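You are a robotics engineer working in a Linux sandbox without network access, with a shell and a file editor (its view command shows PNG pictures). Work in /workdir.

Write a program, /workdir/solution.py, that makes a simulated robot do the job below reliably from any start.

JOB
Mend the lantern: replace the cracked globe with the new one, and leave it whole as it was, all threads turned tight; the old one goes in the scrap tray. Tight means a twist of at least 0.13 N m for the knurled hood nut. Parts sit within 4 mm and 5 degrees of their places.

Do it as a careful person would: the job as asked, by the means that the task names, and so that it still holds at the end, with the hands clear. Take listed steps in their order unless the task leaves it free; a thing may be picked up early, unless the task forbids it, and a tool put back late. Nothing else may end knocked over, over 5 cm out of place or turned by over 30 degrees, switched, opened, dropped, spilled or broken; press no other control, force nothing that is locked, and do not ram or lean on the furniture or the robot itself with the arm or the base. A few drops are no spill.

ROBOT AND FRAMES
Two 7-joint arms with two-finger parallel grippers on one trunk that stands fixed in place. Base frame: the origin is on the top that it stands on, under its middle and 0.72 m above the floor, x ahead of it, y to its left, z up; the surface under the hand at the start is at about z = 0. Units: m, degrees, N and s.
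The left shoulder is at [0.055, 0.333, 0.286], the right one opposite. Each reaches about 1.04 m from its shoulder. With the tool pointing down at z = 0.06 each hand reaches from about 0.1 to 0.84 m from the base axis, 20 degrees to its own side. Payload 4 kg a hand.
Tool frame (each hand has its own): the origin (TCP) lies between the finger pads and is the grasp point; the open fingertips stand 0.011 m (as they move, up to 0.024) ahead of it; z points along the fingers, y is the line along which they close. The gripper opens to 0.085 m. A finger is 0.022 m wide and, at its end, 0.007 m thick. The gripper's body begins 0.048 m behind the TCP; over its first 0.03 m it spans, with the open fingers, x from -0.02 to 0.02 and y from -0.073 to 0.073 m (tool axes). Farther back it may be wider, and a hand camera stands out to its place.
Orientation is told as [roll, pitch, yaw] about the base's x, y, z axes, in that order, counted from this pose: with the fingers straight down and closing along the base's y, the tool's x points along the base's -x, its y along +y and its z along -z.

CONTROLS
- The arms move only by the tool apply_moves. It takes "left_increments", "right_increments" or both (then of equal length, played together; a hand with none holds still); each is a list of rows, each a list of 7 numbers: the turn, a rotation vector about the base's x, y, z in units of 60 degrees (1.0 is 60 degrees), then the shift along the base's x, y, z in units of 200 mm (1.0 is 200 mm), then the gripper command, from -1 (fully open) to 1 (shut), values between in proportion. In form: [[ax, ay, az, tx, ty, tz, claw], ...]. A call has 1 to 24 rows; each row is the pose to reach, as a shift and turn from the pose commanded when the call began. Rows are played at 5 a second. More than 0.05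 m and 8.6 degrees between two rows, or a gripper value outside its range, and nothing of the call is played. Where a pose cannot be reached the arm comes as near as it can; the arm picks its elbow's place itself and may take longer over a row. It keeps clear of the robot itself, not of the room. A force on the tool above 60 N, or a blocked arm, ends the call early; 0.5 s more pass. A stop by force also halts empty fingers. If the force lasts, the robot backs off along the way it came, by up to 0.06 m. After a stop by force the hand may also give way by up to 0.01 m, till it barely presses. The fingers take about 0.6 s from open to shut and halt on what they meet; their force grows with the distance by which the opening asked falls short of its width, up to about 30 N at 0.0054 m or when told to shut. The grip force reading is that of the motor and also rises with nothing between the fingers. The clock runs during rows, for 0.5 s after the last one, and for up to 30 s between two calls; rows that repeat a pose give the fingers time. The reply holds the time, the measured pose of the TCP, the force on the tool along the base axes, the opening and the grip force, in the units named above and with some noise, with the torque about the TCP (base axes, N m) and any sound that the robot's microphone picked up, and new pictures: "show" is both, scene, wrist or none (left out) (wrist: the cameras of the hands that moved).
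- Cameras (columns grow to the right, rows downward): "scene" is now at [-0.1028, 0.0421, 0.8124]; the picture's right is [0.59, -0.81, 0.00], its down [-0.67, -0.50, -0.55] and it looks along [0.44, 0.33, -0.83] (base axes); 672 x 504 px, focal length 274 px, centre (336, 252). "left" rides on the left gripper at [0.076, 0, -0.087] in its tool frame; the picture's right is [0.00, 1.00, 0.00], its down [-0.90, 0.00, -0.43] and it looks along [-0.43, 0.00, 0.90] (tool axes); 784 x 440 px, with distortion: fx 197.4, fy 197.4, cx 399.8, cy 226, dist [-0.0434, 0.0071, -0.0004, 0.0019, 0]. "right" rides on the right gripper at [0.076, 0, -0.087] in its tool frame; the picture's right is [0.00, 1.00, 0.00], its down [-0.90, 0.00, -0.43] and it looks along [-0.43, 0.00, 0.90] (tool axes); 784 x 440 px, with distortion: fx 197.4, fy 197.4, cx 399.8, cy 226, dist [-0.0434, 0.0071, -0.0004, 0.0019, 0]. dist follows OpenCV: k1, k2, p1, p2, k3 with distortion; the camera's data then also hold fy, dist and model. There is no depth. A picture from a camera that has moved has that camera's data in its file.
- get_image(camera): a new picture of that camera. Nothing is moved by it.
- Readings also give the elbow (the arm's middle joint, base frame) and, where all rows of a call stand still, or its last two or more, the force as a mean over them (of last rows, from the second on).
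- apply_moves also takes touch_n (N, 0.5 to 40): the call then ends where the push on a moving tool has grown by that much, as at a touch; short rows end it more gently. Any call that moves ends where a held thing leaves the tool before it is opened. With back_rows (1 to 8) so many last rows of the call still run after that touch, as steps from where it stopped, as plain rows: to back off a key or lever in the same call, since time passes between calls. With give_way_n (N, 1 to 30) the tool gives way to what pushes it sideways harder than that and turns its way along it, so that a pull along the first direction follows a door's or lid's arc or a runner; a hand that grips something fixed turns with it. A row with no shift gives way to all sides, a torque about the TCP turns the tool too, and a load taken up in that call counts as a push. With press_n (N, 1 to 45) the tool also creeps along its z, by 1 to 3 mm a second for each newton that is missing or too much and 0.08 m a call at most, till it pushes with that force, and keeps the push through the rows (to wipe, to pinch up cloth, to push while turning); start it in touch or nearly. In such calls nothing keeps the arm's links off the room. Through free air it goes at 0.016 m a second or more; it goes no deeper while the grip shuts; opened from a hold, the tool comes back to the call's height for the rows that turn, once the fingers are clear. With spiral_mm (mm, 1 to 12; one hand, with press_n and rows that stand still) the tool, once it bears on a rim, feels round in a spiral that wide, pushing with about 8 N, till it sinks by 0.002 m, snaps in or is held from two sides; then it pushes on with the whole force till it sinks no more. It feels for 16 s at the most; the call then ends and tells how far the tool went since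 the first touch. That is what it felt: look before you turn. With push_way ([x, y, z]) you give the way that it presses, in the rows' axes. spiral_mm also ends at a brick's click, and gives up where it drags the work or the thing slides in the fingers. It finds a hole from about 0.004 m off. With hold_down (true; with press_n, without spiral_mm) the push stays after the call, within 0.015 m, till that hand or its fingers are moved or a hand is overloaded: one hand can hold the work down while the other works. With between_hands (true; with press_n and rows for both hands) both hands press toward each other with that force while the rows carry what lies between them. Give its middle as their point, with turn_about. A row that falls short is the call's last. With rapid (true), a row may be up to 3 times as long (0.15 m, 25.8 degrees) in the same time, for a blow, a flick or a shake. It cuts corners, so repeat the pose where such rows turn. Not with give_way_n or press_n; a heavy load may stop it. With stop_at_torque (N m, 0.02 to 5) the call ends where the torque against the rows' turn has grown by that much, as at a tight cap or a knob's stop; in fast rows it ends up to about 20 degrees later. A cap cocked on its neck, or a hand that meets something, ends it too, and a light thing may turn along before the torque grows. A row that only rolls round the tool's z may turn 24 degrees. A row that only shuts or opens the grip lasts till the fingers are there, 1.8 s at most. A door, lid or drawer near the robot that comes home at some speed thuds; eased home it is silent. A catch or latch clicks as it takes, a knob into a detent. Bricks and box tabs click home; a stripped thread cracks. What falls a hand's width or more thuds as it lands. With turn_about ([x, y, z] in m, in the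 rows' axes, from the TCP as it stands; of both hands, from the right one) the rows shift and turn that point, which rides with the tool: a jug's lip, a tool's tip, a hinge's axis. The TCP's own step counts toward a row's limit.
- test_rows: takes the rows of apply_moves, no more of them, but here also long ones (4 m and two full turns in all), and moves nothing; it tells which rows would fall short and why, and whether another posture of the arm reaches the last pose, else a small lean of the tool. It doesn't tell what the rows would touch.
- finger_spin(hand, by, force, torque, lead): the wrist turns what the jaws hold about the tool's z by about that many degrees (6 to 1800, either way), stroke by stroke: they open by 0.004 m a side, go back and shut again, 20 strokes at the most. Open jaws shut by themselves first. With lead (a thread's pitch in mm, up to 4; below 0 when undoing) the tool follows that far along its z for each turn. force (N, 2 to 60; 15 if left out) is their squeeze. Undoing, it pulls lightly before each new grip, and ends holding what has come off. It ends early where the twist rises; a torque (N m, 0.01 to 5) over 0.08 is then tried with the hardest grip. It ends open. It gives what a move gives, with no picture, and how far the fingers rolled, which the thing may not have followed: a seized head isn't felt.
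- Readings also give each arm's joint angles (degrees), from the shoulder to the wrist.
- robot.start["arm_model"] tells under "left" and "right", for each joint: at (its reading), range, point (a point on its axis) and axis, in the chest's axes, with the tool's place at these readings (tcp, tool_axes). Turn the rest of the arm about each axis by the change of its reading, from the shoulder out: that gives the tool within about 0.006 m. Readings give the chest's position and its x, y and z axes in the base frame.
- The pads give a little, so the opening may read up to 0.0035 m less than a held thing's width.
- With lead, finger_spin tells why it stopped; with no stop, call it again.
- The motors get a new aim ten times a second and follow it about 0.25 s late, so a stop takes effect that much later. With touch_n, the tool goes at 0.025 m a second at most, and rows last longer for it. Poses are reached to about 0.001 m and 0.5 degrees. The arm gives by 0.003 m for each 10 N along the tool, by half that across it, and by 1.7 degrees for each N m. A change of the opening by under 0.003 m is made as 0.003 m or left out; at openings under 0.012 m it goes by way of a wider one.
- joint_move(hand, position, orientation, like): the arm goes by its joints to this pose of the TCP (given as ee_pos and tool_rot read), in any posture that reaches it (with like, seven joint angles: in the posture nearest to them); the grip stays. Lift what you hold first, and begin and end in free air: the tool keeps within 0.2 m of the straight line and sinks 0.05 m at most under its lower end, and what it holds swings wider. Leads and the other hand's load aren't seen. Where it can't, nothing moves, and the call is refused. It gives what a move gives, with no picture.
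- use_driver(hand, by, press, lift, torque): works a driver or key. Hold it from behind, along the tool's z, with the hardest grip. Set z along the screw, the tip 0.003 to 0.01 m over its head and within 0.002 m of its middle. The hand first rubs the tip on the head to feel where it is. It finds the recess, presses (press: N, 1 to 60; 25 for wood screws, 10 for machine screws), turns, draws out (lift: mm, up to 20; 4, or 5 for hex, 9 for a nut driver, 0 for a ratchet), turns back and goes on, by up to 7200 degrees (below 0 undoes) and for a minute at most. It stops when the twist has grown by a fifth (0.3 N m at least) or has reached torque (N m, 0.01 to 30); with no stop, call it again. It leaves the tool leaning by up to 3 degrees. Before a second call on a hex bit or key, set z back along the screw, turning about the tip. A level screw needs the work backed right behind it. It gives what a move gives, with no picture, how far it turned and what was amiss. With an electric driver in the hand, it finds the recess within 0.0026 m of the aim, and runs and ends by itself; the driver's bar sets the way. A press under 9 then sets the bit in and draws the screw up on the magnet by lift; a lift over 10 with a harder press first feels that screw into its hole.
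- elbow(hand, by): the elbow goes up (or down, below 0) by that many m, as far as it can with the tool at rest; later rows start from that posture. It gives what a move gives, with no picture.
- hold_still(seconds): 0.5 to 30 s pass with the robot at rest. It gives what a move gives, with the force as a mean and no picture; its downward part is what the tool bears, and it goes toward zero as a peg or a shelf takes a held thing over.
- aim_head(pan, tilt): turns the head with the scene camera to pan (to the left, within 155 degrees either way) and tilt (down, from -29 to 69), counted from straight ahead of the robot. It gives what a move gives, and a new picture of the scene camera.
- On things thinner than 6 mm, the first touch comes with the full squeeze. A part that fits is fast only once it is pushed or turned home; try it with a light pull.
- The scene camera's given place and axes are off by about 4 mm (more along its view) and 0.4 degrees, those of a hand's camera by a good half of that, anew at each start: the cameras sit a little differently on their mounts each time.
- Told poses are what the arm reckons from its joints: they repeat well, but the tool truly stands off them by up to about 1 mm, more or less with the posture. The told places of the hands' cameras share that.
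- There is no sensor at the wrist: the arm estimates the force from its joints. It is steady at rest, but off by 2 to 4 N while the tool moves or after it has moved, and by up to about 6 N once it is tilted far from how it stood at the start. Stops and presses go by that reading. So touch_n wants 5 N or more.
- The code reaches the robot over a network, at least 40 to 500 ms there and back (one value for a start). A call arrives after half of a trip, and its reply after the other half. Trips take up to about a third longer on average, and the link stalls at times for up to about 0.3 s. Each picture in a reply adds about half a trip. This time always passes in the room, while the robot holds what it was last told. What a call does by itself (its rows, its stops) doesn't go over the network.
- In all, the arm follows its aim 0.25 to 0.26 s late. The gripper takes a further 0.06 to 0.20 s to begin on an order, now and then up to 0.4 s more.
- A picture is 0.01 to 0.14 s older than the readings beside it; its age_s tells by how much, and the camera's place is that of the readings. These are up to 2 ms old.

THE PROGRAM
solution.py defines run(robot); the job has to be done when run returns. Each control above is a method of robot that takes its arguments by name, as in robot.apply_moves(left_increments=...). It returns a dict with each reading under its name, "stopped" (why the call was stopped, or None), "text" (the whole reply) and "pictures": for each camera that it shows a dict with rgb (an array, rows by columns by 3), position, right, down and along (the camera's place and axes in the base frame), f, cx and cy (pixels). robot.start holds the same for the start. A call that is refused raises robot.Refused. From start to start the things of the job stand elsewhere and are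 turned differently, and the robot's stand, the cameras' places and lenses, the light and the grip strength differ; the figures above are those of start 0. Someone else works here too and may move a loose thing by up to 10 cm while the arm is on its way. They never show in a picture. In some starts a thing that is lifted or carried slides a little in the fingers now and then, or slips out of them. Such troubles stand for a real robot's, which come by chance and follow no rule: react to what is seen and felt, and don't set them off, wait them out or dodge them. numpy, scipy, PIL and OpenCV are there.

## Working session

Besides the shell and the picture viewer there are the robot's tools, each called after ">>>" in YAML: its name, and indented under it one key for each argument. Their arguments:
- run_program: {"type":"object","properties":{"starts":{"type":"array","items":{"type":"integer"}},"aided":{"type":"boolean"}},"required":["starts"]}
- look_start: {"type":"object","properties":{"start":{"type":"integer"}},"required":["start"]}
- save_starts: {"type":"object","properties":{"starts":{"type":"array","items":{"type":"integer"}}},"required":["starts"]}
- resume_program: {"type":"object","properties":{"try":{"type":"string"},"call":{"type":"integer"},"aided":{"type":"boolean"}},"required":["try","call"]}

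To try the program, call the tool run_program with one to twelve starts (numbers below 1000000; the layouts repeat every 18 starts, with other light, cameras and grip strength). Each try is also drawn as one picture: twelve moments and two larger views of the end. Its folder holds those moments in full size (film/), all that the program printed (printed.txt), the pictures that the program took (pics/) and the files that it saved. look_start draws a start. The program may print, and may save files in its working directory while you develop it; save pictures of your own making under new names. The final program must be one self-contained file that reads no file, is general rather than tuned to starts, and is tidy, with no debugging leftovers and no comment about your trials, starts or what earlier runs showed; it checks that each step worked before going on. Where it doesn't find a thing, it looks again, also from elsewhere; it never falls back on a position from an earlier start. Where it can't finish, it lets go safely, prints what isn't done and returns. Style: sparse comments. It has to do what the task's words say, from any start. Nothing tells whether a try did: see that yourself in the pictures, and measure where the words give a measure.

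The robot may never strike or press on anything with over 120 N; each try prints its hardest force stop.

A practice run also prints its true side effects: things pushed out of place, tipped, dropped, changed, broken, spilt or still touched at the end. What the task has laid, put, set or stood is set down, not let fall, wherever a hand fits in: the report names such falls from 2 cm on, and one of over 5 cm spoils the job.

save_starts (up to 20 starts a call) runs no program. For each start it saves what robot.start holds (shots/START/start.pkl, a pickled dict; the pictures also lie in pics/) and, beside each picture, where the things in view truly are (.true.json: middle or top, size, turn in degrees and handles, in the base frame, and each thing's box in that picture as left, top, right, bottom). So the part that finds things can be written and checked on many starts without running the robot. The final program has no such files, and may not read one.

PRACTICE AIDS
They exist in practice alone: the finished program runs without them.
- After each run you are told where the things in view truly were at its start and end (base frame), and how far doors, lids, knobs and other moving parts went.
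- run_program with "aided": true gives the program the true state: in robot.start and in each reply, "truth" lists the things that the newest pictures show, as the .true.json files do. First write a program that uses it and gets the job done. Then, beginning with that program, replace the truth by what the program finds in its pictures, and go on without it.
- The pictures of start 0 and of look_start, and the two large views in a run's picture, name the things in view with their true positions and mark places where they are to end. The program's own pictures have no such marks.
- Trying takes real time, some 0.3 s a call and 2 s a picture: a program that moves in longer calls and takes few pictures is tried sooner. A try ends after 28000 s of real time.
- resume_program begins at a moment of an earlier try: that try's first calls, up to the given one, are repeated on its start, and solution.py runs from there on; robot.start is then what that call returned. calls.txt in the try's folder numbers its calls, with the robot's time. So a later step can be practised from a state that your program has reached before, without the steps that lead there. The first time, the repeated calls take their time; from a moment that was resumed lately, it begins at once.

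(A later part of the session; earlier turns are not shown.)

```bash
cd /workdir && cat src/d_arm.py src/e_bench.py
```

```text
class Link:
    """The robot with its newest readings."""

    def __init__(self, robot):
        self.robot, self.readings = robot, dict(robot.start)

    def call(self, control, **arguments):
        try:
            reply = getattr(self.robot, control)(**arguments)
        except self.robot.Refused as refusal:
            raise Trouble(f'{control} was refused: {refusal}') from None
        self.readings.update(reply)
        return reply


class Arm:
    """One arm: its kinematic model, its readings and its plain moves."""

    def __init__(self, link, side):
        self.link, self.side = link, side
        model, chest = link.readings['arm_model'][side], np.array(link.readings['chest position'])
        self.zero, self.limits = np.array(model['at']), np.array(model['range'])
        self.pivots, self.hinges = np.array(model['point']) + chest, np.array(model['axis'])
        self.zero_pose = np.array(model['tcp']) + chest, np.array(model['tool_axes']).T
        self.base, self.handedness = at_height(self.pivots[0], 0), 1 if side == 'left' else -1
        self.mount = np.zeros(6)
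        self.claw = 1 - 2 * min(self.width, FULL_OPEN) / FULL_OPEN

    def reading(self, name):
        return np.array(self.link.readings[f'{self.side}_{name}'], float)

    @property
    def p(self):
        return self.reading('ee_pos')

    @property
    def R(self):
        return Rotation.from_euler('xyz', self.reading('tool_rot'), degrees=True).as_matrix() @ FINGERS_DOWN

    @property
    def pose(self):
        return self.p, self.R

    @property
    def width(self):
        return float(self.reading('grip_width'))

    @property
    def joints(self):
        return self.reading('joint angles')

    def forward(self, joints):
        """The tool's pose, and a point and the direction of each joint's axis."""
        R, t, points, hinges = np.eye(3), np.zeros(3), [], []
        for turn, pivot, hinge in zip(turned(self.hinges * (joints - self.zero)[:, None]), self.pivots, self.hinges):
            points.append(R @ pivot + t)
            hinges.append(R @ hinge)
            t, R = t + R @ (pivot - turn @ pivot), R @ turn
        return R @ self.zero_pose[0] + t, R @ self.zero_pose[1], np.array(points), np.array(hinges)

    def solve(self, p, R):
        """The elbow-up joint angles for a pose, or None."""
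        azimuth = bearing(p - 0.31 * R[:, 2] - self.base)
        roll = wrap(azimuth + 90 - bearing(-R[:, 1])) * self.handedness
        joints = np.array([azimuth * self.hinges[0, 2], 20, 0, 100, 0, 60, roll])
        free = [0, 1, 3, 4, 5, 6]
        for _ in range(30):
            q, B, points, hinges = self.forward(joints)
            miss = np.r_[(p - q) / 0.3, np.radians(turn_between(B, R))]
            if np.abs(miss).max() < 1e-4:
                joints = wrap(joints)
                return joints if joints[3] > 0 and joints[5] > 0 else None
            J = np.c_[np.cross(hinges, q - points) / 0.3, hinges][free]
            step = np.degrees(np.linalg.solve(J @ J.T + 1e-4 * np.eye(6), J @ miss))
            joints[free] += step * min(1, 25 / np.abs(step).max())
        return None

    def joint_way(self, begin, end):
        """Joint angles on the joints' straight way between two poses, or None."""
        first, last = self.solve(*begin), self.solve(*end)
        return None if first is None or last is None else np.linspace(first, last, 25)

    def take_way(self, way, step=0.035):
        """Follows a list of joint angles with the tool, pausing only at its lower end."""
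        along = row_counts([self.forward(joints)[:2] for joints in way], step, 7.3)
        marks = np.linspace(0, along[-1], int(along[-1]) + 2)[1:]
        postures = np.transpose([np.interp(marks, along, joint) for joint in way.T])
        poses = [self.forward(joints)[:2] for joints in postures]
        first = -(-len(poses) % 14) if poses[-1][0][2] > poses[0][0][2] else 0
        for k in range(first, len(poses), 14):
            self.raise_elbow()
            stopped = self.follow(poses[max(k, 0):k + 14])
            if stopped:
                return stopped
        return self.raise_elbow()

    def swing(self, p, R):
        way = self.joint_way(self.pose, (p, R))
        if way is None:
            raise Trouble(f'the {self.side} arm cannot reach a pose')
        return self.take_way(way)

    def raise_elbow(self):
        """The elbow wanders while the tool moves; this brings it back up."""
        joints = self.solve(self.p, self.R)
        if joints is not None and np.linalg.norm(self.forward(joints)[2][3] - self.reading('elbow')) > 0.07:
            self.link.call('elbow', hand=self.side, by=0.3)

    def rows(self, rows, **options):
        """Plays (turn, shift) rows. Returns why the call stopped, or None."""
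        increments = [[*map(float, turn / 60), *map(float, shift / 0.2), float(self.claw)] for turn, shift in rows]
        reply = self.link.call('apply_moves', **{f'{self.side}_increments': increments}, **options)
        if 'out of reach' in reply['text']:
            raise Trouble(f'the {self.side} arm fell short of a pose')
        return reply['stopped']

    def follow(self, poses, **options):
        """Goes through these poses, counting each call from the measured pose."""
        for k in range(0, len(poses), 20):
            p, R = self.p, self.R
            stopped = self.rows([(turn_between(R, B), q - p) for q, B in poses[k:k + 20]], **options)
            if stopped:
                return stopped
        return None

    def line(self, p, R=None, step=0.03, **options):
        start, begin = self.p, self.R
        turn = turn_between(begin, begin if R is None else R)
        count = int(np.ceil(max(np.linalg.norm(p - start) / step, np.linalg.norm(turn) / 7, 1)))
        shares = np.arange(1, count + 1) / count
        return self.follow([(start + s * (p - start), turned(s * turn) @ begin) for s in shares], **options)

    def jump(self, p, R):
        """Goes to a pose in the elbow-up posture from any posture."""
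        joints = self.solve(p, R)
        if joints is None:
            raise Trouble(f'the {self.side} arm cannot reach a pose')
        angles = Rotation.from_matrix(R @ FINGERS_DOWN).as_euler('xyz', degrees=True).tolist()
        self.link.call('joint_move', hand=self.side, position=p.tolist(), orientation=angles, like=joints.tolist())

    def rise(self, by, step=0.02, **options):
        """Goes straight up, or down if `by` is below zero."""
        count = int(np.ceil(abs(by) / step))
        for first in range(0, count, 24):
            shifts = np.arange(1, min(24, count - first) + 1) * by / count
            stopped = self.rows([(np.zeros(3), shift * UP) for shift in shifts], **options)
            if stopped:
                return stopped
        return None

    def roll(self, by, lift=0.0, **options):
        count = int(np.ceil(abs(by) / 11.5))
        return self.rows([(s * by * UP, s * lift * UP) for s in np.arange(1, count + 1) / count], **options)

    def settle(self, p, R, within=0.0004):
        """Lines up exactly. Friction swallows small steps, so each correction comes in afresh from one side."""
        outward = unit(at_height(p, 0) - self.base)
        back = 0.003 * (np.cross(UP, outward) + outward) + 0.006 * UP
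        for _ in range(4):
            askew = np.linalg.norm(turn_between(self.R, R))
            if dist(p, self.p) < within and abs(p[2] - self.p[2]) < 0.0015 and askew < 0.6:
                return
            self.follow([(p + s * back, R if askew > 0.35 else self.R) for s in (1, 1, 0.6, 0.25, 0, 0)])

    def grip(self, width):
        self.claw = 1 - 2 * width / FULL_OPEN
        return self.rows([(np.zeros(3), np.zeros(3))])

    def spin(self, by, **options):
        reply = self.link.call('finger_spin', hand=self.side, by=by, force=25, lead=float(np.sign(by)), **options)
        self.claw = 1 - 2 * self.width / FULL_OPEN
        return abs(reply['fingers rolled']), reply['stopped'] or ''

    def look(self):
        view = View(self.link.call('get_image', camera=self.side)['pictures'][self.side], self.mount)
        mask_gripper(view, self.p, self.R, self.width)
        return view


def find_patches(views, has_colour, centre, within, radius):
    """The places on a level plane where the pictures show a patch of this colour and size, best first."""
    step = min(0.005, radius / 5)
    points, r = plane(centre, within, step), np.linalg.norm(plane(np.zeros(3), 1.56 * radius, step), axis=-1) / radius
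    disc, border = (mask / mask.sum() for mask in (r < 0.875, (r > 1.19) & (r < 1.56)))
    score = sum(fftconvolve(has_colour(view.colours(points)) & view.shows(view.project(points)),
                            disc - border, 'same').clip(0) ** 2 for view in views)
    return [at_height(points[peak], 0) for peak in peaks(score, 15, 0.25)]


def find_tray(views, near, within):
    """The middle of the red tray, from the view that shows its rim best."""
    step, best = 0.003, (0.025, None)
    points = plane(at_height(near, 0.027), within + 0.11, step)
    for view in views:
        red = cv2.morphologyEx(is_red(view.colours(points)).astype(np.uint8), cv2.MORPH_CLOSE, np.ones((5, 5)))
        for contour in cv2.findContours(red, cv2.RETR_EXTERNAL, cv2.CHAIN_APPROX_SIMPLE)[0]:
            middle, sides, _ = cv2.minAreaRect(contour)
            middle = points[0, 0] + np.r_[middle, 0] * step
            miss = np.abs(np.sort(sides) * step - [0.14, 0.15]).sum() + 0.01 * dist(middle, view.eye) / view.eye[2]
            if miss < best[0] and cv2.contourArea(contour) > 0.7 * sides[0] * sides[1]:
                best = miss, at_height(middle, TRAY_FLOOR)
    return best[1]


def agreement(views, part, sighting, slack=STANDING):
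    """The support of the two views that show the sighting best."""
    supports = sorted(fit_part([view], part, sighting.foot, sighting.axis, slack, (1.5,)).support for view in views)
    return np.mean(supports[-2:])


def find_on_bench(views, part, near, within, step=0.002, taken=()):
    """Where the part stands, away from the places that are `taken`."""
    best = (0.5, None)
    for sighting in search_part(views, part, near, within, step):
        support = agreement(views, part, sighting)
        if support > best[0] and all(dist(sighting.foot, foot) > 0.03 for foot in taken):
            best = support, at_height(sighting.foot, near[2])
    return best[1]


def find_lying(views, part, near, within, bench):
    """The best fit of the part lying on its side on the bench."""
    patches = find_patches(views, part.fallen.has_colour, at_height(near, part.radius), within, 1.1 * part.radius)
    places = [place for place in patches if bench.is_vacant(place, part)][:6]
    fits = (fit_lying(views, part, place, yaw) for place in places for yaw in np.arange(0.0, 360, 30))
    return max(fits, key=lambda sighting: sighting.support, default=Sighting(near, UP, 0.0))


def find_any_way_up(views, part, near, bench):
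    """The part as close pictures show it: upright, on its side or upside down."""
    upright = [seen for seen in search_part(views, part, near, 0.06) if seen.support > 0.45]
    seen = max(upright + [find_lying(views, part, near, 0.15, bench)], key=lambda sighting: sighting.support)
    if part is NUT and seen.axis[2] > 0.9:
        if shows_bore(min(views, key=lambda view: np.linalg.norm(view.eye - seen.foot)), seen.foot):
            return replace(seen, foot=seen.foot + part.height * UP, axis=-UP)
    return seen


def find_on_lantern(views, part, centre):
    """Where the part stands on the lantern: in its place or caught higher up."""
    best, telltale = (0.4, None), replace(part, rings=(part.rings[part.telltale],))
    for z in np.arange(part.seat, ROD_TOP + 0.003, 0.006):
        for sighting in search_part(views, part, at_height(centre, z), 0.014, slack=LOOSE)[:2]:
            support = agreement(views, part, sighting)
            if support > best[0] and tilt_of(sighting.axis) < 5 and agreement(views, telltale, sighting, PINNED) > 0.4:
                best = support, sighting.foot
    return at_height(best[1], part.seat) if best[1] is not None and best[1][2] < part.seat + 0.003 else best[1]


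def bare_bench(view):
    """The pixels that show the bench's blue paint and not the robot's bluish mast."""
    blue = is_bench(view.image) & (view.hidden == 0)
    green = ndimage.uniform_filter(view.image[..., 1], 3) / (ndimage.uniform_filter(view.image[..., 0], 3) + 1)
    if blue.any():
        blue &= green > 0.91 * np.median(green[blue])
    return ndimage.binary_erosion(ndimage.binary_closing(blue, iterations=2), iterations=2).astype(np.uint8)


def large_patches(mask, least):
    labels, _ = ndimage.label(mask)
    return mask & (np.bincount(labels.ravel())[labels] >= least)


class Bench:
    """What is free on the bench and what stands in the way."""
    STEP, TALLEST = 0.01, 0.28
    MAST = ((-0.005, 0.055), (-0.06, 0.045), (-0.1, 0.045), (-0.14, 0.05), (-0.13, 0.08))

    def __init__(self, arms):
        self.posts = {f'mast {k}': (np.array([x, 0, 0.2 * k]), radius, 0.2) for k, (x, radius) in enumerate(self.MAST)}
        self.posts.update({arm.side: (arm.base, 0.05, 0.33) for arm in arms})
        self.clutter = self.ground = self.room = self.inland = None

    def stand(self, name, foot, radius, height):
        self.posts[name] = (foot, radius, height)

    def survey(self, views, centre):
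        """Carves out all the space through which some picture shows bare bench."""
        self.ground = plane(at_height(centre, 0), 0.7, self.STEP)
        bare = [bare_bench(view) for view in views]

        def seen_through(points):
            return sum((view.sample(view.project(points), mask, cv2.INTER_NEAREST) for view, mask in zip(views, bare)
                        if view.eye[2] > points[0, 0, 2] + 0.05), np.zeros(points.shape[:2]))

        free = ndimage.binary_opening(seen_through(self.ground) >= 2)
        labels, _ = ndimage.label(free)
        sizes = np.bincount(labels[free])
        if not len(sizes):
            raise Trouble('the bench was not found')
        free = labels == np.argmax(sizes)
        hull = np.zeros(free.shape, np.uint8)
        cv2.fillConvexPoly(hull, cv2.convexHull(np.argwhere(free)[:, ::-1].astype(np.int32)), 1)
        for foot, radius, _ in self.posts.values():
            free |= (dists(self.ground, foot) < radius + 0.025) & (hull > 0)
        covered = large_patches(ndimage.binary_opening((hull > 0) & ~free, iterations=2), 60)
        solid, voxels = covered, []
        for z in np.arange(0.005, self.TALLEST, self.STEP):
            solid = solid & (seen_through(self.ground + z * UP) == 0)
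            if z < 0.03:
                covered = solid
            voxels.append(self.ground[solid] + z * UP)
        self.room = ndimage.distance_transform_edt((hull > 0) & ~covered) * self.STEP
        self.inland = ndimage.distance_transform_edt(hull) * self.STEP
        self.clutter = cKDTree(np.vstack(voxels + [-UP[None]]))

    def gaps(self, spheres, ignore=()):
        """The gap between each sphere, given as x, y, z and radius, and anything known."""
        centres = spheres[..., :3]
        gaps = np.inf if self.clutter is None else self.clutter.query(centres, distance_upper_bound=0.1)[0] - 0.005
        for name, (foot, radius, height) in self.posts.items():
            if name not in ignore:
                beside = dists(centres, foot) - radius
                above = np.abs(centres[..., 2] - foot[2] - height / 2) - height / 2
                gaps = np.minimum(gaps, np.hypot(beside.clip(0), above.clip(0)))
        return gaps - spheres[..., 3]

    def arm_gap(self, arm, joints, solids, ignore=()):
        """The least gap of the forearm and of `solids`, given in tool axes, to anything known or the upper arm."""
        p, R, points, _ = arm.forward(joints)
        hand = np.c_[p + solids[:, :3] @ R.T, solids[:, 3]]
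        forearm = np.c_[np.linspace(points[3], p - 0.31 * R[:, 2], 8), np.full(8, 0.048)]
        upper_arm = np.linspace(points[1], points[3], 12)
        to_upper_arm = np.linalg.norm(hand[:, :3] - upper_arm[:, None], axis=-1) - hand[:, 3] - 0.06
        return min(self.gaps(np.vstack([hand, forearm]), ignore).min(), to_upper_arm.min())

    def lift_needed(self, spheres):
        """How far up the spheres must be so that they and all the space above them are free."""
        lifts = np.arange(0, 0.34, 0.01)
        raised = spheres + lifts[:, None, None] * [0, 0, 1, 0]
        blocked = (self.gaps(raised).min(1) < 0.015) | ((raised[..., 2] - raised[..., 3]).min(1) < 0.015)
        return lifts[blocked].max(initial=-0.01) + 0.01

    def from_edge(self, place):
        column, row = np.round((place - self.ground[0, 0])[:2] / self.STEP).astype(int).clip(0, len(self.ground) - 1)
        return self.inland[row, column]

    def is_vacant(self, place, part):
        """Whether the place is on the bench and outside everything but the part and the tray."""
        point = np.r_[at_height(place, part.radius), 0][None]
        return self.from_edge(place) > 0 and self.gaps(point, (part.name, 'tray')).min() > 0

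    def free_places(self, part, near):
        """Places where the part could stand, best first: roomy ones near `near`."""
        room = self.room - part.radius
        for name, (foot, radius, height) in self.posts.items():
            if name != part.name:
                room = np.minimum(room, dists(self.ground, foot) - radius - part.radius - 0.02 * (height > 0.05))
        merit = np.minimum(room, 0.045) + 0.2 * np.minimum(self.inland, 0.2) - 0.12 * dists(self.ground, near)
        fits = room[::2, ::2] > 0.015
        return self.ground[::2, ::2][fits][np.argsort(-merit[::2, ::2][fits])]


def hand_spheres(width):
    y = width / 2
    pairs = [(0, y + 0.004, 0.008, 0.012), (0, y + 0.008, -0.015, 0.015), (0, y + 0.015, -0.04, 0.02),
             (0, 0.05, -0.07, 0.025), (0.058, 0.025, -0.17, 0.026)]
    singles = [(0, 0, -0.09, 0.04), (*CAMERA_IN_TOOL, 0.02)]
    wrist = [(0, 0, z, 0.047) for z in np.arange(-0.13, -0.33, -0.04)]
    return np.array(pairs + [(x, -y, z, r) for x, y, z, r in pairs] + singles + wrist)


def strain(joints):
    """0 for an easy posture, more toward the joints' ends, infinite beyond what is safe."""
    if joints is None:
        return np.inf
    _, shoulder, _, elbow, twist, wrist, roll = np.abs(joints)
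    near_end = np.array([(shoulder - 80) / 30, (elbow - 134) / 9, (35 - elbow) / 20, (twist - 70) / 70,
                         (28 - wrist) / 20, (wrist - 103) / 11, (roll - 120) / 48]).clip(0)
    return np.inf if near_end.max() > 1 else float(np.sum(near_end ** 2) + roll / 600)


def is_sound(way):
    """Whether the joints can follow this way without a leap, and at ease between its ends."""
    if any(joints is None for joints in way):
        return False
    return max(map(strain, way[2:-2])) < np.inf and np.abs(np.diff(way, axis=0)).max() < 90


@dataclass
class Stance:
    """How the hand takes a part: the grip, and the yaw about the part's axis."""
    grip: Grip
    yaw: float
    cost: float = 0.0
    roll: float = 0.0   # of the wrist's last joint

    @property
    def R(self):
        return attitude(self.yaw, self.grip.lean)

    def grip_point(self, foot):
        return foot + self.grip.height * UP + self.R @ self.grip.offset

    def cost_with(self, roll):
        return self.cost + abs(self.roll - roll) / 150


def work_cost(arm, bench, p, R, opening, ignore):
    """How hard it is to work at a pose and just above it, infinite without reach or room; and the wrist's roll."""
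    postures = [arm.solve(p + lift * UP, R) for lift in (0, 0.06, 0.16)]
    cost = max(map(strain, postures))
    if cost < np.inf:
        gap = min(bench.arm_gap(arm, joints, hand_spheres(opening), ignore) for joints in postures)
        if gap > 0.004:
            return cost + 3 * max(0, 1 - gap / 0.04) ** 2, postures[0][6]
    return np.inf, None


def stances(arm, bench, part, foot, grips, ignore, habit):
    """All the ways in which the arm can handle the part at this place; `habit` is preferred."""
    for grip in grips:
        for turn in range(0, 360, 10 if grip.lean else 30):
            stance = Stance(grip, (habit.yaw if habit else bearing(foot - arm.base)) + turn)
            cost, roll = work_cost(arm, bench, stance.grip_point(foot), stance.R, part.opening, ignore)
            if cost < np.inf:
                cost += (grip.lean < 0) + 3 * bool(habit and (turn or grip != habit.grip))
                yield replace(stance, cost=cost, roll=roll)


@dataclass
class Lie:
    """How a fallen part lies. `yaw` points to the side that a quarter turn brings to the top."""
    part: Part
    middle: np.ndarray
    axis: np.ndarray
    yaw: float

    @property
    def foot(self):
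        return self.middle - self.part.height / 2 * self.axis

    def pose(self, grip):
        R = attitude(self.yaw + grip.turn, grip.lean)
        return self.foot + grip.height * self.axis + R @ grip.offset, R

    def turning_poses(self):
        """The tool's poses before and after the quarter turn."""
        grip = self.part.fallen.turning_grip
        (p, R), end = self.pose(grip), attitude(self.yaw, grip.lean - 90)
        return (p, R), (at_height(p - R @ grip.offset, max(grip.height, self.part.radius)) + end @ grip.offset, end)

    def moved(self, place, turn):
        return Lie(self.part, at_height(place, self.middle[2]), turned(turn * UP) @ self.axis, self.yaw + turn)


def lies_of(part, seen):
    """The ways to turn up a fallen part. Either end of a globe will do for its top."""
    lie = Lie(part, seen.foot + part.height / 2 * seen.axis, seen.axis, bearing(seen.axis))
    turns = range(0, 360, 30) if seen.axis[2] < -0.9 else (0,) if part is NUT else (0, 180)
    return [lie.moved(lie.middle, turn) for turn in turns]
```

```bash
cd /workdir && sed -n 1,430p src/f_job.py
```

```text
LANTERN = {'tank': (0.07, 0.09), 'burner': (0.03, 0.165), 'rod': (0.005, ROD_TOP)}
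NUDGES = ((0, 0), (1, 0), (-1, 0), (0, 1), (0, -1), (2, 0), (-2, 0), (1.2, 1.2), (-1.2, -1.2), (1.2, -1.2), (-1.2, 1.2))
VIEWPOINTS = ((0, 0, 0, 10), (-30, 0.1, 60, 15), (0, 0.14, 0, 25), (30, 0.1, -60, 15),
              (0, 0, -110, 10), (0, 0, 110, 10))
OVER_ROD = ROD_TOP + 0.022
TOUCH = 5.5
SQUEEZE = 0.009
NARROW = 0.002
STROKE = 240
PITCH = 0.001
NUT_GRIP = NUT.grips[0]


class Dropped(Trouble):
    """The part is no longer in the hand."""


@dataclass
class Hold:
    """A part in the hand, with its foot and axis in tool axes. A fallen part has no `grip`."""
    part: Part
    grip: Grip
    foot: np.ndarray
    axis: np.ndarray

    def spheres(self):
        part = self.part
        rims = [circle(self.foot, self.axis, part.radius, height, 16) for height in (0, part.rings[0][1])]
        return np.c_[np.vstack(rims), np.full(32, 0.004)]


class Job:
    def __init__(self, robot):
        self.link = Link(robot)
        self.arms = [Arm(self.link, side) for side in ('left', 'right')]
        self.bench = Bench(self.arms)
        self.arm = self.tray = self.hold = None
        self.centre = self.lost_at = np.zeros(3)
        self.where, self.habits = {}, {}
        self.turns = self.allowance = 0.0

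    # What stands where

    def note(self, part, foot):
        self.where[part] = foot
        self.bench.stand(part.name, foot, part.radius, part.height)

    def forget(self, part):
        self.where.pop(part, None)
        self.bench.posts.pop(part.name, None)

    def on_lantern(self, part):
        return part in self.where and float(self.where[part][2]) > 0.05

    def lantern_names(self):
        return (*LANTERN, *(part.name for part in self.where if self.on_lantern(part)))

    def note_lantern(self, centre):
        shift, self.centre = at_height(centre - self.centre, 0), at_height(centre, 0)
        for name, size in LANTERN.items():
            self.bench.stand(name, self.centre, *size)
        for part in filter(self.on_lantern, self.where):
            self.note(part, self.where[part] + shift)

    def note_tray(self, middle):
        self.tray = middle
        self.bench.stand('tray', at_height(middle, 0), 0.1, 0.03)

    def upright(self, p, turn=0.0, lean=0.0):
        """Tool axes at p with the wrist rolled by `turn` from the middle of its range."""
        return attitude(bearing(p - self.arm.base) + 180 + turn, lean)

    # Moving about

    def check_hold(self, stopped=None):
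        if self.hold and self.arm.width < self.hold.part.width - 0.006:
            raise Dropped(f'the {self.hold.part.name} slipped out of the hand')
        if stopped:
            raise Trouble(f'the arm was stopped: {stopped}')

    def held_foot(self):
        return self.arm.p + self.arm.R @ self.hold.foot

    def solids(self, opening=None):
        """Spheres, in tool axes, that cover the hand and what it holds."""
        hand = hand_spheres(opening or self.arm.width)
        return np.vstack([hand, self.hold.spheres()]) if self.hold else hand

    def is_clear(self, way, opening=None, margin=0.012):
        solids = self.solids(opening)
        return all(self.bench.arm_gap(self.arm, joints, solids) > margin for joints in way)

    def route(self, begin, end, opening=None, margin=0.012):
        """The joints' way across between two poses at the least height that is clear, or None."""
        for floor in (0, 0.12, 0.18, 0.24, 0.28, 0.32, 0.36, 0.41, 0.47)[3 * bool(self.hold):]:
            way = self.arm.joint_way(*((at_height(p, max(p[2], floor)), R) for p, R in (begin, end)))
            if way is not None and self.is_clear(way, opening, margin):
                return way
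            if way is not None and self.hold and not self.is_clear(way[[0, -1]], margin=0):
                break
        return None

    def track(self, begin, end, bow):
        """Level poses that take the held part across, straight or bowed round the arm's base; it is turned
        only away from the lantern."""
        arm, foot, s = self.arm, self.hold.foot, np.linspace(0, 1, 81)
        a, b = (p + R @ foot for p, R in (begin, end))
        swing = wrap(bearing(b - arm.base) - bearing(a - arm.base))
        radii = np.linspace(dist(a, arm.base), dist(b, arm.base), 81)
        arc = arm.base + radii[:, None] * heading(bearing(a - arm.base) + s * swing)
        feet = arc if bow else np.linspace(a, b, 81)
        feet[:, 2] = min(a[2], b[2])
        shares = np.cumsum(np.r_[0, 1e-3 + (dists(feet[1:], self.centre) > 0.13)])
        roll = (arm.solve(*begin)[6] - arm.solve(*end)[6]) * arm.handedness
        rest = turn_between(turned((swing + roll) * UP) @ begin[1], end[1])
        turns = [turned(share * rest) @ turned((t * swing + share * roll) * UP) @ begin[1]
                 for t, share in zip(s, shares / shares[-1])]
        poses = [(place - R @ foot, R) for place, R in zip(feet, turns)]
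        along = row_counts(poses, 0.015, 10)
        return [poses[k] for k in np.unique(np.r_[0, np.searchsorted(along, np.arange(along[-1])), 80])]

    def low_way(self, begin, end):
        """The way that carries the held part lowest and farthest from the bench's edge, since a part that falls
        far is easily lost. Gives a measure of that risk and the joint angles."""
        arm, hold, solids, best = self.arm, self.hold, self.solids(), (np.inf, None)
        if arm.joint_way(begin, end) is None:
            return best
        for bow in (False, True):
            level = self.track(begin, end, bow)
            feet = np.array([p + R @ hold.foot for p, R in level])
            lifts = np.array([self.bench.lift_needed(np.c_[p + solids[:, :3] @ R.T, solids[:, 3]]) for p, R in level])
            over_rod = dists(feet, self.centre) < hold.part.radius + 0.025
            lifts = ndimage.grey_closing(np.where(over_rod, np.maximum(lifts, OVER_ROD - feet[0, 2]), lifts), 5)
            poses = [begin]
            for k, (p, R) in enumerate(level):
                poses += [(p + lift * UP, R) for lift in (lifts[max(k - 1, 0):k + 1].max(), lifts[k:k + 2].max())]
            poses.append(end)
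            feet = np.array([p + R @ hold.foot for p, R in poses])
            edge = np.array([self.bench.from_edge(foot) for foot in feet])
            fall = ((feet[:, 2] - 0.04) / 0.12).clip(0, 1)
            loss = 0.08 + 25 * (0.11 - edge).clip(0) + fall * (1 + 5 * (0.22 - edge).clip(0))
            risk = np.trapezoid(loss, row_counts(poses, 0.042, 7.3))
            if risk < best[0]:
                way = [arm.solve(*pose) for pose in poses]
                if is_sound(way) and self.is_clear(way[1:-1], margin=0.008):
                    best = risk, np.array(way)
        return best

    def unwind(self):
        """Brings the upper arm's roll back to its middle, with the empty hand high up."""
        arm = self.arm
        if not self.hold and abs(arm.joints[2]) > 65:
            p = at_height(arm.p, max(arm.p[2], 0.36))
            if strain(arm.solve(p, arm.R)) < np.inf:
                self.check_hold(arm.line(p))
                arm.jump(p, self.upright(p))

    def hub(self):
        return self.centre + 0.34 * UP, self.upright(self.centre)

    def travel(self, p, R, opening=None):
        """Goes to a pose; where no way is clear, by way of the lantern, and then with less room to spare."""
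        arm = self.arm
        self.unwind()
        way = self.route(arm.pose, (p, R), opening)
        if way is None and not self.hold and min(dist(arm.p, self.centre), dist(p, self.centre)) > 0.05:
            self.travel(*self.hub())
            way = self.route(arm.pose, (p, R), opening)
        if way is None:
            way = self.route(arm.pose, (p, R), opening, NARROW)
        if way is None:
            raise Trouble('there is no clear way for the arm')
        climb = arm.forward(way[0])[0][2] - arm.p[2]
        if climb > 0.002:
            self.check_hold(arm.rise(climb))
        if opening and abs(opening - arm.width) > 0.002:
            arm.grip(opening)
        self.check_hold(arm.take_way(way))
        if arm.p[2] - p[2] > 0.003:
            self.check_hold(arm.line(p, R))

    def lifted_pose(self):
        """Where the hand is once the held part is off the rod, or at carrying height."""
        foot, (p, R) = self.held_foot(), self.arm.pose
        return p + max((OVER_ROD if foot[2] > 0.07 else self.carry_height(foot)) - foot[2], 0) * UP, R

    def carry_height(self, place):
        return 0.054 if dist(place, self.tray) < 0.1 else self.hold.part.carry

    def lift(self):
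        arm, (p, _) = self.arm, self.lifted_pose()
        for most, step in ((0.02, 0.005), (ROD_TOP, 0.012)):
            if p[2] - arm.p[2] > 0.003:
                self.check_hold(arm.rise(min(most, p[2] - arm.p[2]), step=step))

    def carry(self, p, R):
        """Lifts the held part and takes it to a pose."""
        _, way = self.low_way(self.lifted_pose(), (p, R))
        self.lift()
        if way is None:
            self.travel(p, R)
        else:
            self.check_hold(self.arm.take_way(way, step=0.042))

    def feel_down(self, depth, beyond):
        """Sinks until the hand meets something, `beyond` past the depth expected at most. An early touch
        counts only if it comes twice. Gives how far short of that depth it ended, or None without a touch."""
        arm, goal, last = self.arm, self.arm.p[2] - depth, np.inf
        while True:
            stopped = arm.rise(goal - beyond - arm.p[2], step=0.004 if depth > 0.03 else 0.002, touch_n=TOUCH)
            self.check_hold()
            if not stopped:
                return None
            short = arm.p[2] - goal
            if short < 0.0015 or short > last - 0.001:
                return short
            last = short
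            arm.rise(0.004)

    # Finding things

    def head_views(self, pans):
        return [View(self.link.call('aim_head', pan=float(pan), tilt=62.0)['pictures']['scene']) for pan in pans]

    def views_round(self, centre, height=0.42):
        """Pictures from above `centre` and from either side of it, one after another."""
        base = self.arm.base
        azimuth, reach = bearing(centre - base), np.clip(dist(centre, base), 0.3, 0.6)
        for swing, out, turn, lean in VIEWPOINTS:
            p = base + (reach + out) * heading(azimuth + swing) + height * UP
            R = self.upright(p, turn, lean)
            joints = self.arm.solve(p, R)
            if strain(joints) < np.inf and self.is_clear([joints]) and self.route(self.arm.pose, (p, R)) is not None:
                self.travel(p, R)
                yield self.arm.look()

    def take_posts(self, near):
        """The nearer arm comes over the lantern and the other one keeps out of the way."""
        self.arm, idle = sorted(self.arms, key=lambda arm: dist(arm.base, near))
        idle.jump(idle.base + [0.27, 0, 0.48], attitude(180))
        self.bench.stand('idle hand', idle.p, 0.08, 0.4)
        self.bench.stand('idle arm', idle.base, 0.07, 0.8)
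        self.arm.jump(near + 0.42 * UP, self.upright(near))
        self.arm.grip(FULL_OPEN)

    def find_lantern(self):
        views = [View(picture) for picture in self.link.robot.start['pictures'].values()]
        for pans in ((0,), (-70, 70), (-140, 140)):
            views += self.head_views(pans)
            for near in find_patches(views, is_yellow, [0.1, 0, HOOD.seat], 0.9, HOOD.radius)[:3]:
                if min(dist(arm.base, near) for arm in self.arms) > 0.75:
                    continue
                self.take_posts(near)
                found = search_part([self.arm.look()], HOOD, near + HOOD.seat * UP, 0.14, 0.002, LOOSE)
                if found and found[0].support > 0.4:
                    return at_height(found[0].foot, 0), views
        raise Trouble('the lantern was not found')

    def calibrate(self, near):
        arm, views = self.arm, []
        for height, turn, lean in ((0.33, -90, 20), (0.27, -90, 0), (0.27, 0, 0), (0.27, 90, 0)):
            arm.swing(near + height * UP, self.upright(near, turn, lean))
            views.append(arm.look())
        mount, hood = calibrate(views, near + HOOD.seat * UP)
        if hood.support < 0.55:
            return None, views
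        arm.mount = mount
        return hood.foot, views

    def survey(self):
        for _ in range(3):
            near, far_views = self.find_lantern()
            centre, views = self.calibrate(near)
            if centre is not None:
                break
        else:
            raise Trouble('the lantern could not be measured')
        self.note_lantern(centre)
        for part in (NUT, HOOD, BAFFLE, GUARD, OLD_GLOBE):
            self.note(part, at_height(centre, part.seat))
        far_views += self.head_views([bearing(self.centre) + pan for pan in (-50, 50)])
        self.arm.rise(0.15)
        views += self.views_round(self.centre)
        tray = find_tray(views + far_views, self.centre, 0.6)
        if tray is None:
            raise Trouble('the scrap tray was not found')
        self.note_tray(tray)
        globe = find_on_bench(views[1:], NEW_GLOBE, self.centre, 0.5)
        if globe is None:
            self.hunt(NEW_GLOBE, self.centre)
        else:
            self.note(NEW_GLOBE, globe)
        self.bench.survey(views + far_views, self.centre)

    def sight(self, part, near, within, view=None):
        """Where the part stands now. Less is asked of a sighting at the very place expected."""
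        for seen in search_part([view or self.arm.look()], part, near, within):
            if seen.support > (0.28 if dist(seen.foot, near) < 0.005 else 0.45):
                return at_height(seen.foot, near[2])
        return None

    def follow_lantern(self, views):
        """Finds the lantern again by whatever is topmost on it."""
        for part in (HOOD, BAFFLE, GUARD, PLATE):
            foot = find_on_bench(views, part, at_height(self.centre, part.seat), 0.15, 0.0015)
            if foot is not None:
                return self.note_lantern(foot if dist(foot, self.centre) > 0.005 else self.centre)

    def find_loose(self, views, part, near):
        """The part's foot on the bench, or None. A nut or globe that has fallen over is stood up first."""
        foot = find_on_bench(views, part, near, 0.5, 0.0015, [self.centre, *self.where.values()])
        if part.fallen and self.bench.ground is not None:
            if foot is None:
                seen = find_lying(views, part, near, 0.5, self.bench)
                return self.stand_up(part, seen.foot + part.height / 2 * seen.axis) if seen.support > 0.4 else None
            if part is NUT:
                return self.stand_up(part, foot)
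        return foot

    def hunt(self, part, near):
        """Looks for a part from several places, on the lantern and on the bench."""
        self.forget(part)
        for middle, height in ((near, 0.34), (self.centre, 0.42)):
            views = list(self.views_round(at_height(middle, 0), height))
            if views:
                self.follow_lantern(views)
                seat_taken = part is NEW_GLOBE and self.on_lantern(OLD_GLOBE)
                foot = None if seat_taken else find_on_lantern(views, part, self.centre)
                if foot is None:
                    foot = self.find_loose(views, part, at_height(middle, 0))
                if foot is not None:
                    return self.note(part, foot + TRAY_FLOOR * UP * (dist(foot, self.tray) < 0.06))
        raise Trouble(f'the {part.name} was not found standing upright')

    def measure_tray(self):
        for view in self.views_round(at_height(self.tray, 0), 0.3):
            middle = find_tray([view], self.tray, 0.2)
            if middle is not None:
                return self.note_tray(middle)

    def measure_rod(self):
        """Finds the bare rod's tip from two sides; the hand ends over it."""
        sights, top = [], self.centre + ROD_TOP * UP
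        for turn in (90, 0, -90, -45, 45, 125):
            self.travel(self.centre + 0.262 * UP, self.upright(self.centre, turn), 0.06)
            sight = sight_rod(self.arm.look(), top)
            sights += [sight] if sight else []
            if len(sights) > 1:
                shift, _, _, spread = np.linalg.lstsq(*map(np.array, zip(*sights)), rcond=None)
                if spread[-1] > 0.5:
                    return self.note_lantern(self.centre + np.r_[shift, 0])
        raise Trouble("the lantern's rod was not found")

    def measure_hood(self):
        """Follows the seated hood, from just above it, by as much as it is off beyond its play on the rod."""
        hood = self.sight(HOOD, self.centre + HOOD.seat * UP, 0.02)
        if hood is None:
            raise Trouble('the hood is not where it was')
        off = at_height(hood - self.centre, 0)
        self.note_lantern(self.centre + off * max(0, 1 - 0.0008 / max(np.linalg.norm(off), 1e-6)))

    # Taking and putting

    def stances(self, part, foot, grips):
        ignore = (part.name, 'tray') + (self.lantern_names() if foot[2] > 0.05 else ())
        return list(stances(self.arm, self.bench, part, foot, grips, ignore, self.habits.get((part, foot[2] > 0.05))))

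    def remember(self, part, foot, stance):
        """With the same stances on the way back, a part ends turned as it was."""
        if part in (HOOD, BAFFLE, GUARD) and stance.grip in part.grips:
            self.habits.setdefault((part, foot[2] > 0.05), stance)

    def nut_stance(self):
        """The stance from which the nut is turned on to its thread."""
        return Stance(NUT_GRIP, bearing(self.centre - self.arm.base) + 180 + 130, roll=-130 * self.arm.handedness)

    def stance_to_take(self, part, foot, goal, shunned):
        """The best way to take a part, with an eye on where it is to go, and turned away from `shunned` stances."""
        later = [] if goal is None else [self.nut_stance()] if part is NUT else self.stances(part, goal, part.grips)

        def cost(stance):
            costs = [other.cost_with(stance.roll) for other in later if other.grip == stance.grip]
            alike = sum(abs(wrap(stance.yaw - other.yaw)) < 50 for other in shunned)
            return stance.cost + min(costs, default=9) + 5 * alike

        for grips in (part.grips,) if self.on_lantern(part) else (part.grips, part.spare_grips):
            for stance in sorted(self.stances(part, foot, grips), key=cost):
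                above = stance.grip_point(foot) + 0.1 * UP, stance.R
                if self.route(self.hub(), above, part.opening, NARROW) is not None:
                    return stance
        raise Trouble(f'the hand has no room to take the {part.name}')

    def stance_to_put(self, foot):
        posture = self.arm.solve(*self.arm.pose)
        roll = (self.arm.joints if posture is None else posture)[6]
        options = self.stances(self.hold.part, foot, [self.hold.grip])
        return min(options, key=lambda stance: stance.cost_with(roll), default=None)

    def take_hold(self, part, grip, foot, axis=UP):
        R = self.arm.R
        self.hold = Hold(part, grip, (foot - self.arm.p) @ R, axis @ R)
        self.forget(part)

    def look_in_hand(self):
        """Measures how the part sits in the fingers now; it may have slid down."""
        hold, (p, R), view = self.hold, self.arm.pose, self.arm.look()
        self.check_hold()
        slack = np.array([0.003, 0.003, 0.001, 1.0, 1.0, 0.15]) if hold.part is NUT else LOOSE
        seen = None
        for slide in np.arange(4) * min(0.008, hold.part.height / 4):
            fitted = fit_part([view], hold.part, p + R @ hold.foot - slide * UP, R @ hold.axis, slack, (8, 4, 2, 1.5))
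            seen = fitted if seen is None or fitted.support > seen.support + 0.05 else seen
            if seen.support > 0.6:
                break
        if seen.support > 0.45:
            hold.foot, hold.axis = (seen.foot - p) @ R, (hold.axis if hold.part is NUT else seen.axis @ R)
        return seen

    def close_in(self, part, stance, hover):
        """Comes down over the part, looking at each stage. Tells whether it has stayed where it was."""
        stages = ((0.1, 0.14, 0.012), (hover, 0.02, 0.006 + 0.006 * self.on_lantern(part)), (None, 0.02, 0.002))
        for lift, within, slack in stages[self.on_lantern(part):]:
            foot = self.where[part]
            if lift:
                self.travel(stance.grip_point(foot) + lift * UP, stance.R, part.opening)
            else:
                self.arm.settle(stance.grip_point(foot) + hover * UP, stance.R, 0.0006)
            seen = self.sight(part, foot, within)
            if seen is None:
                if within > 0.1 or self.on_lantern(part):
```

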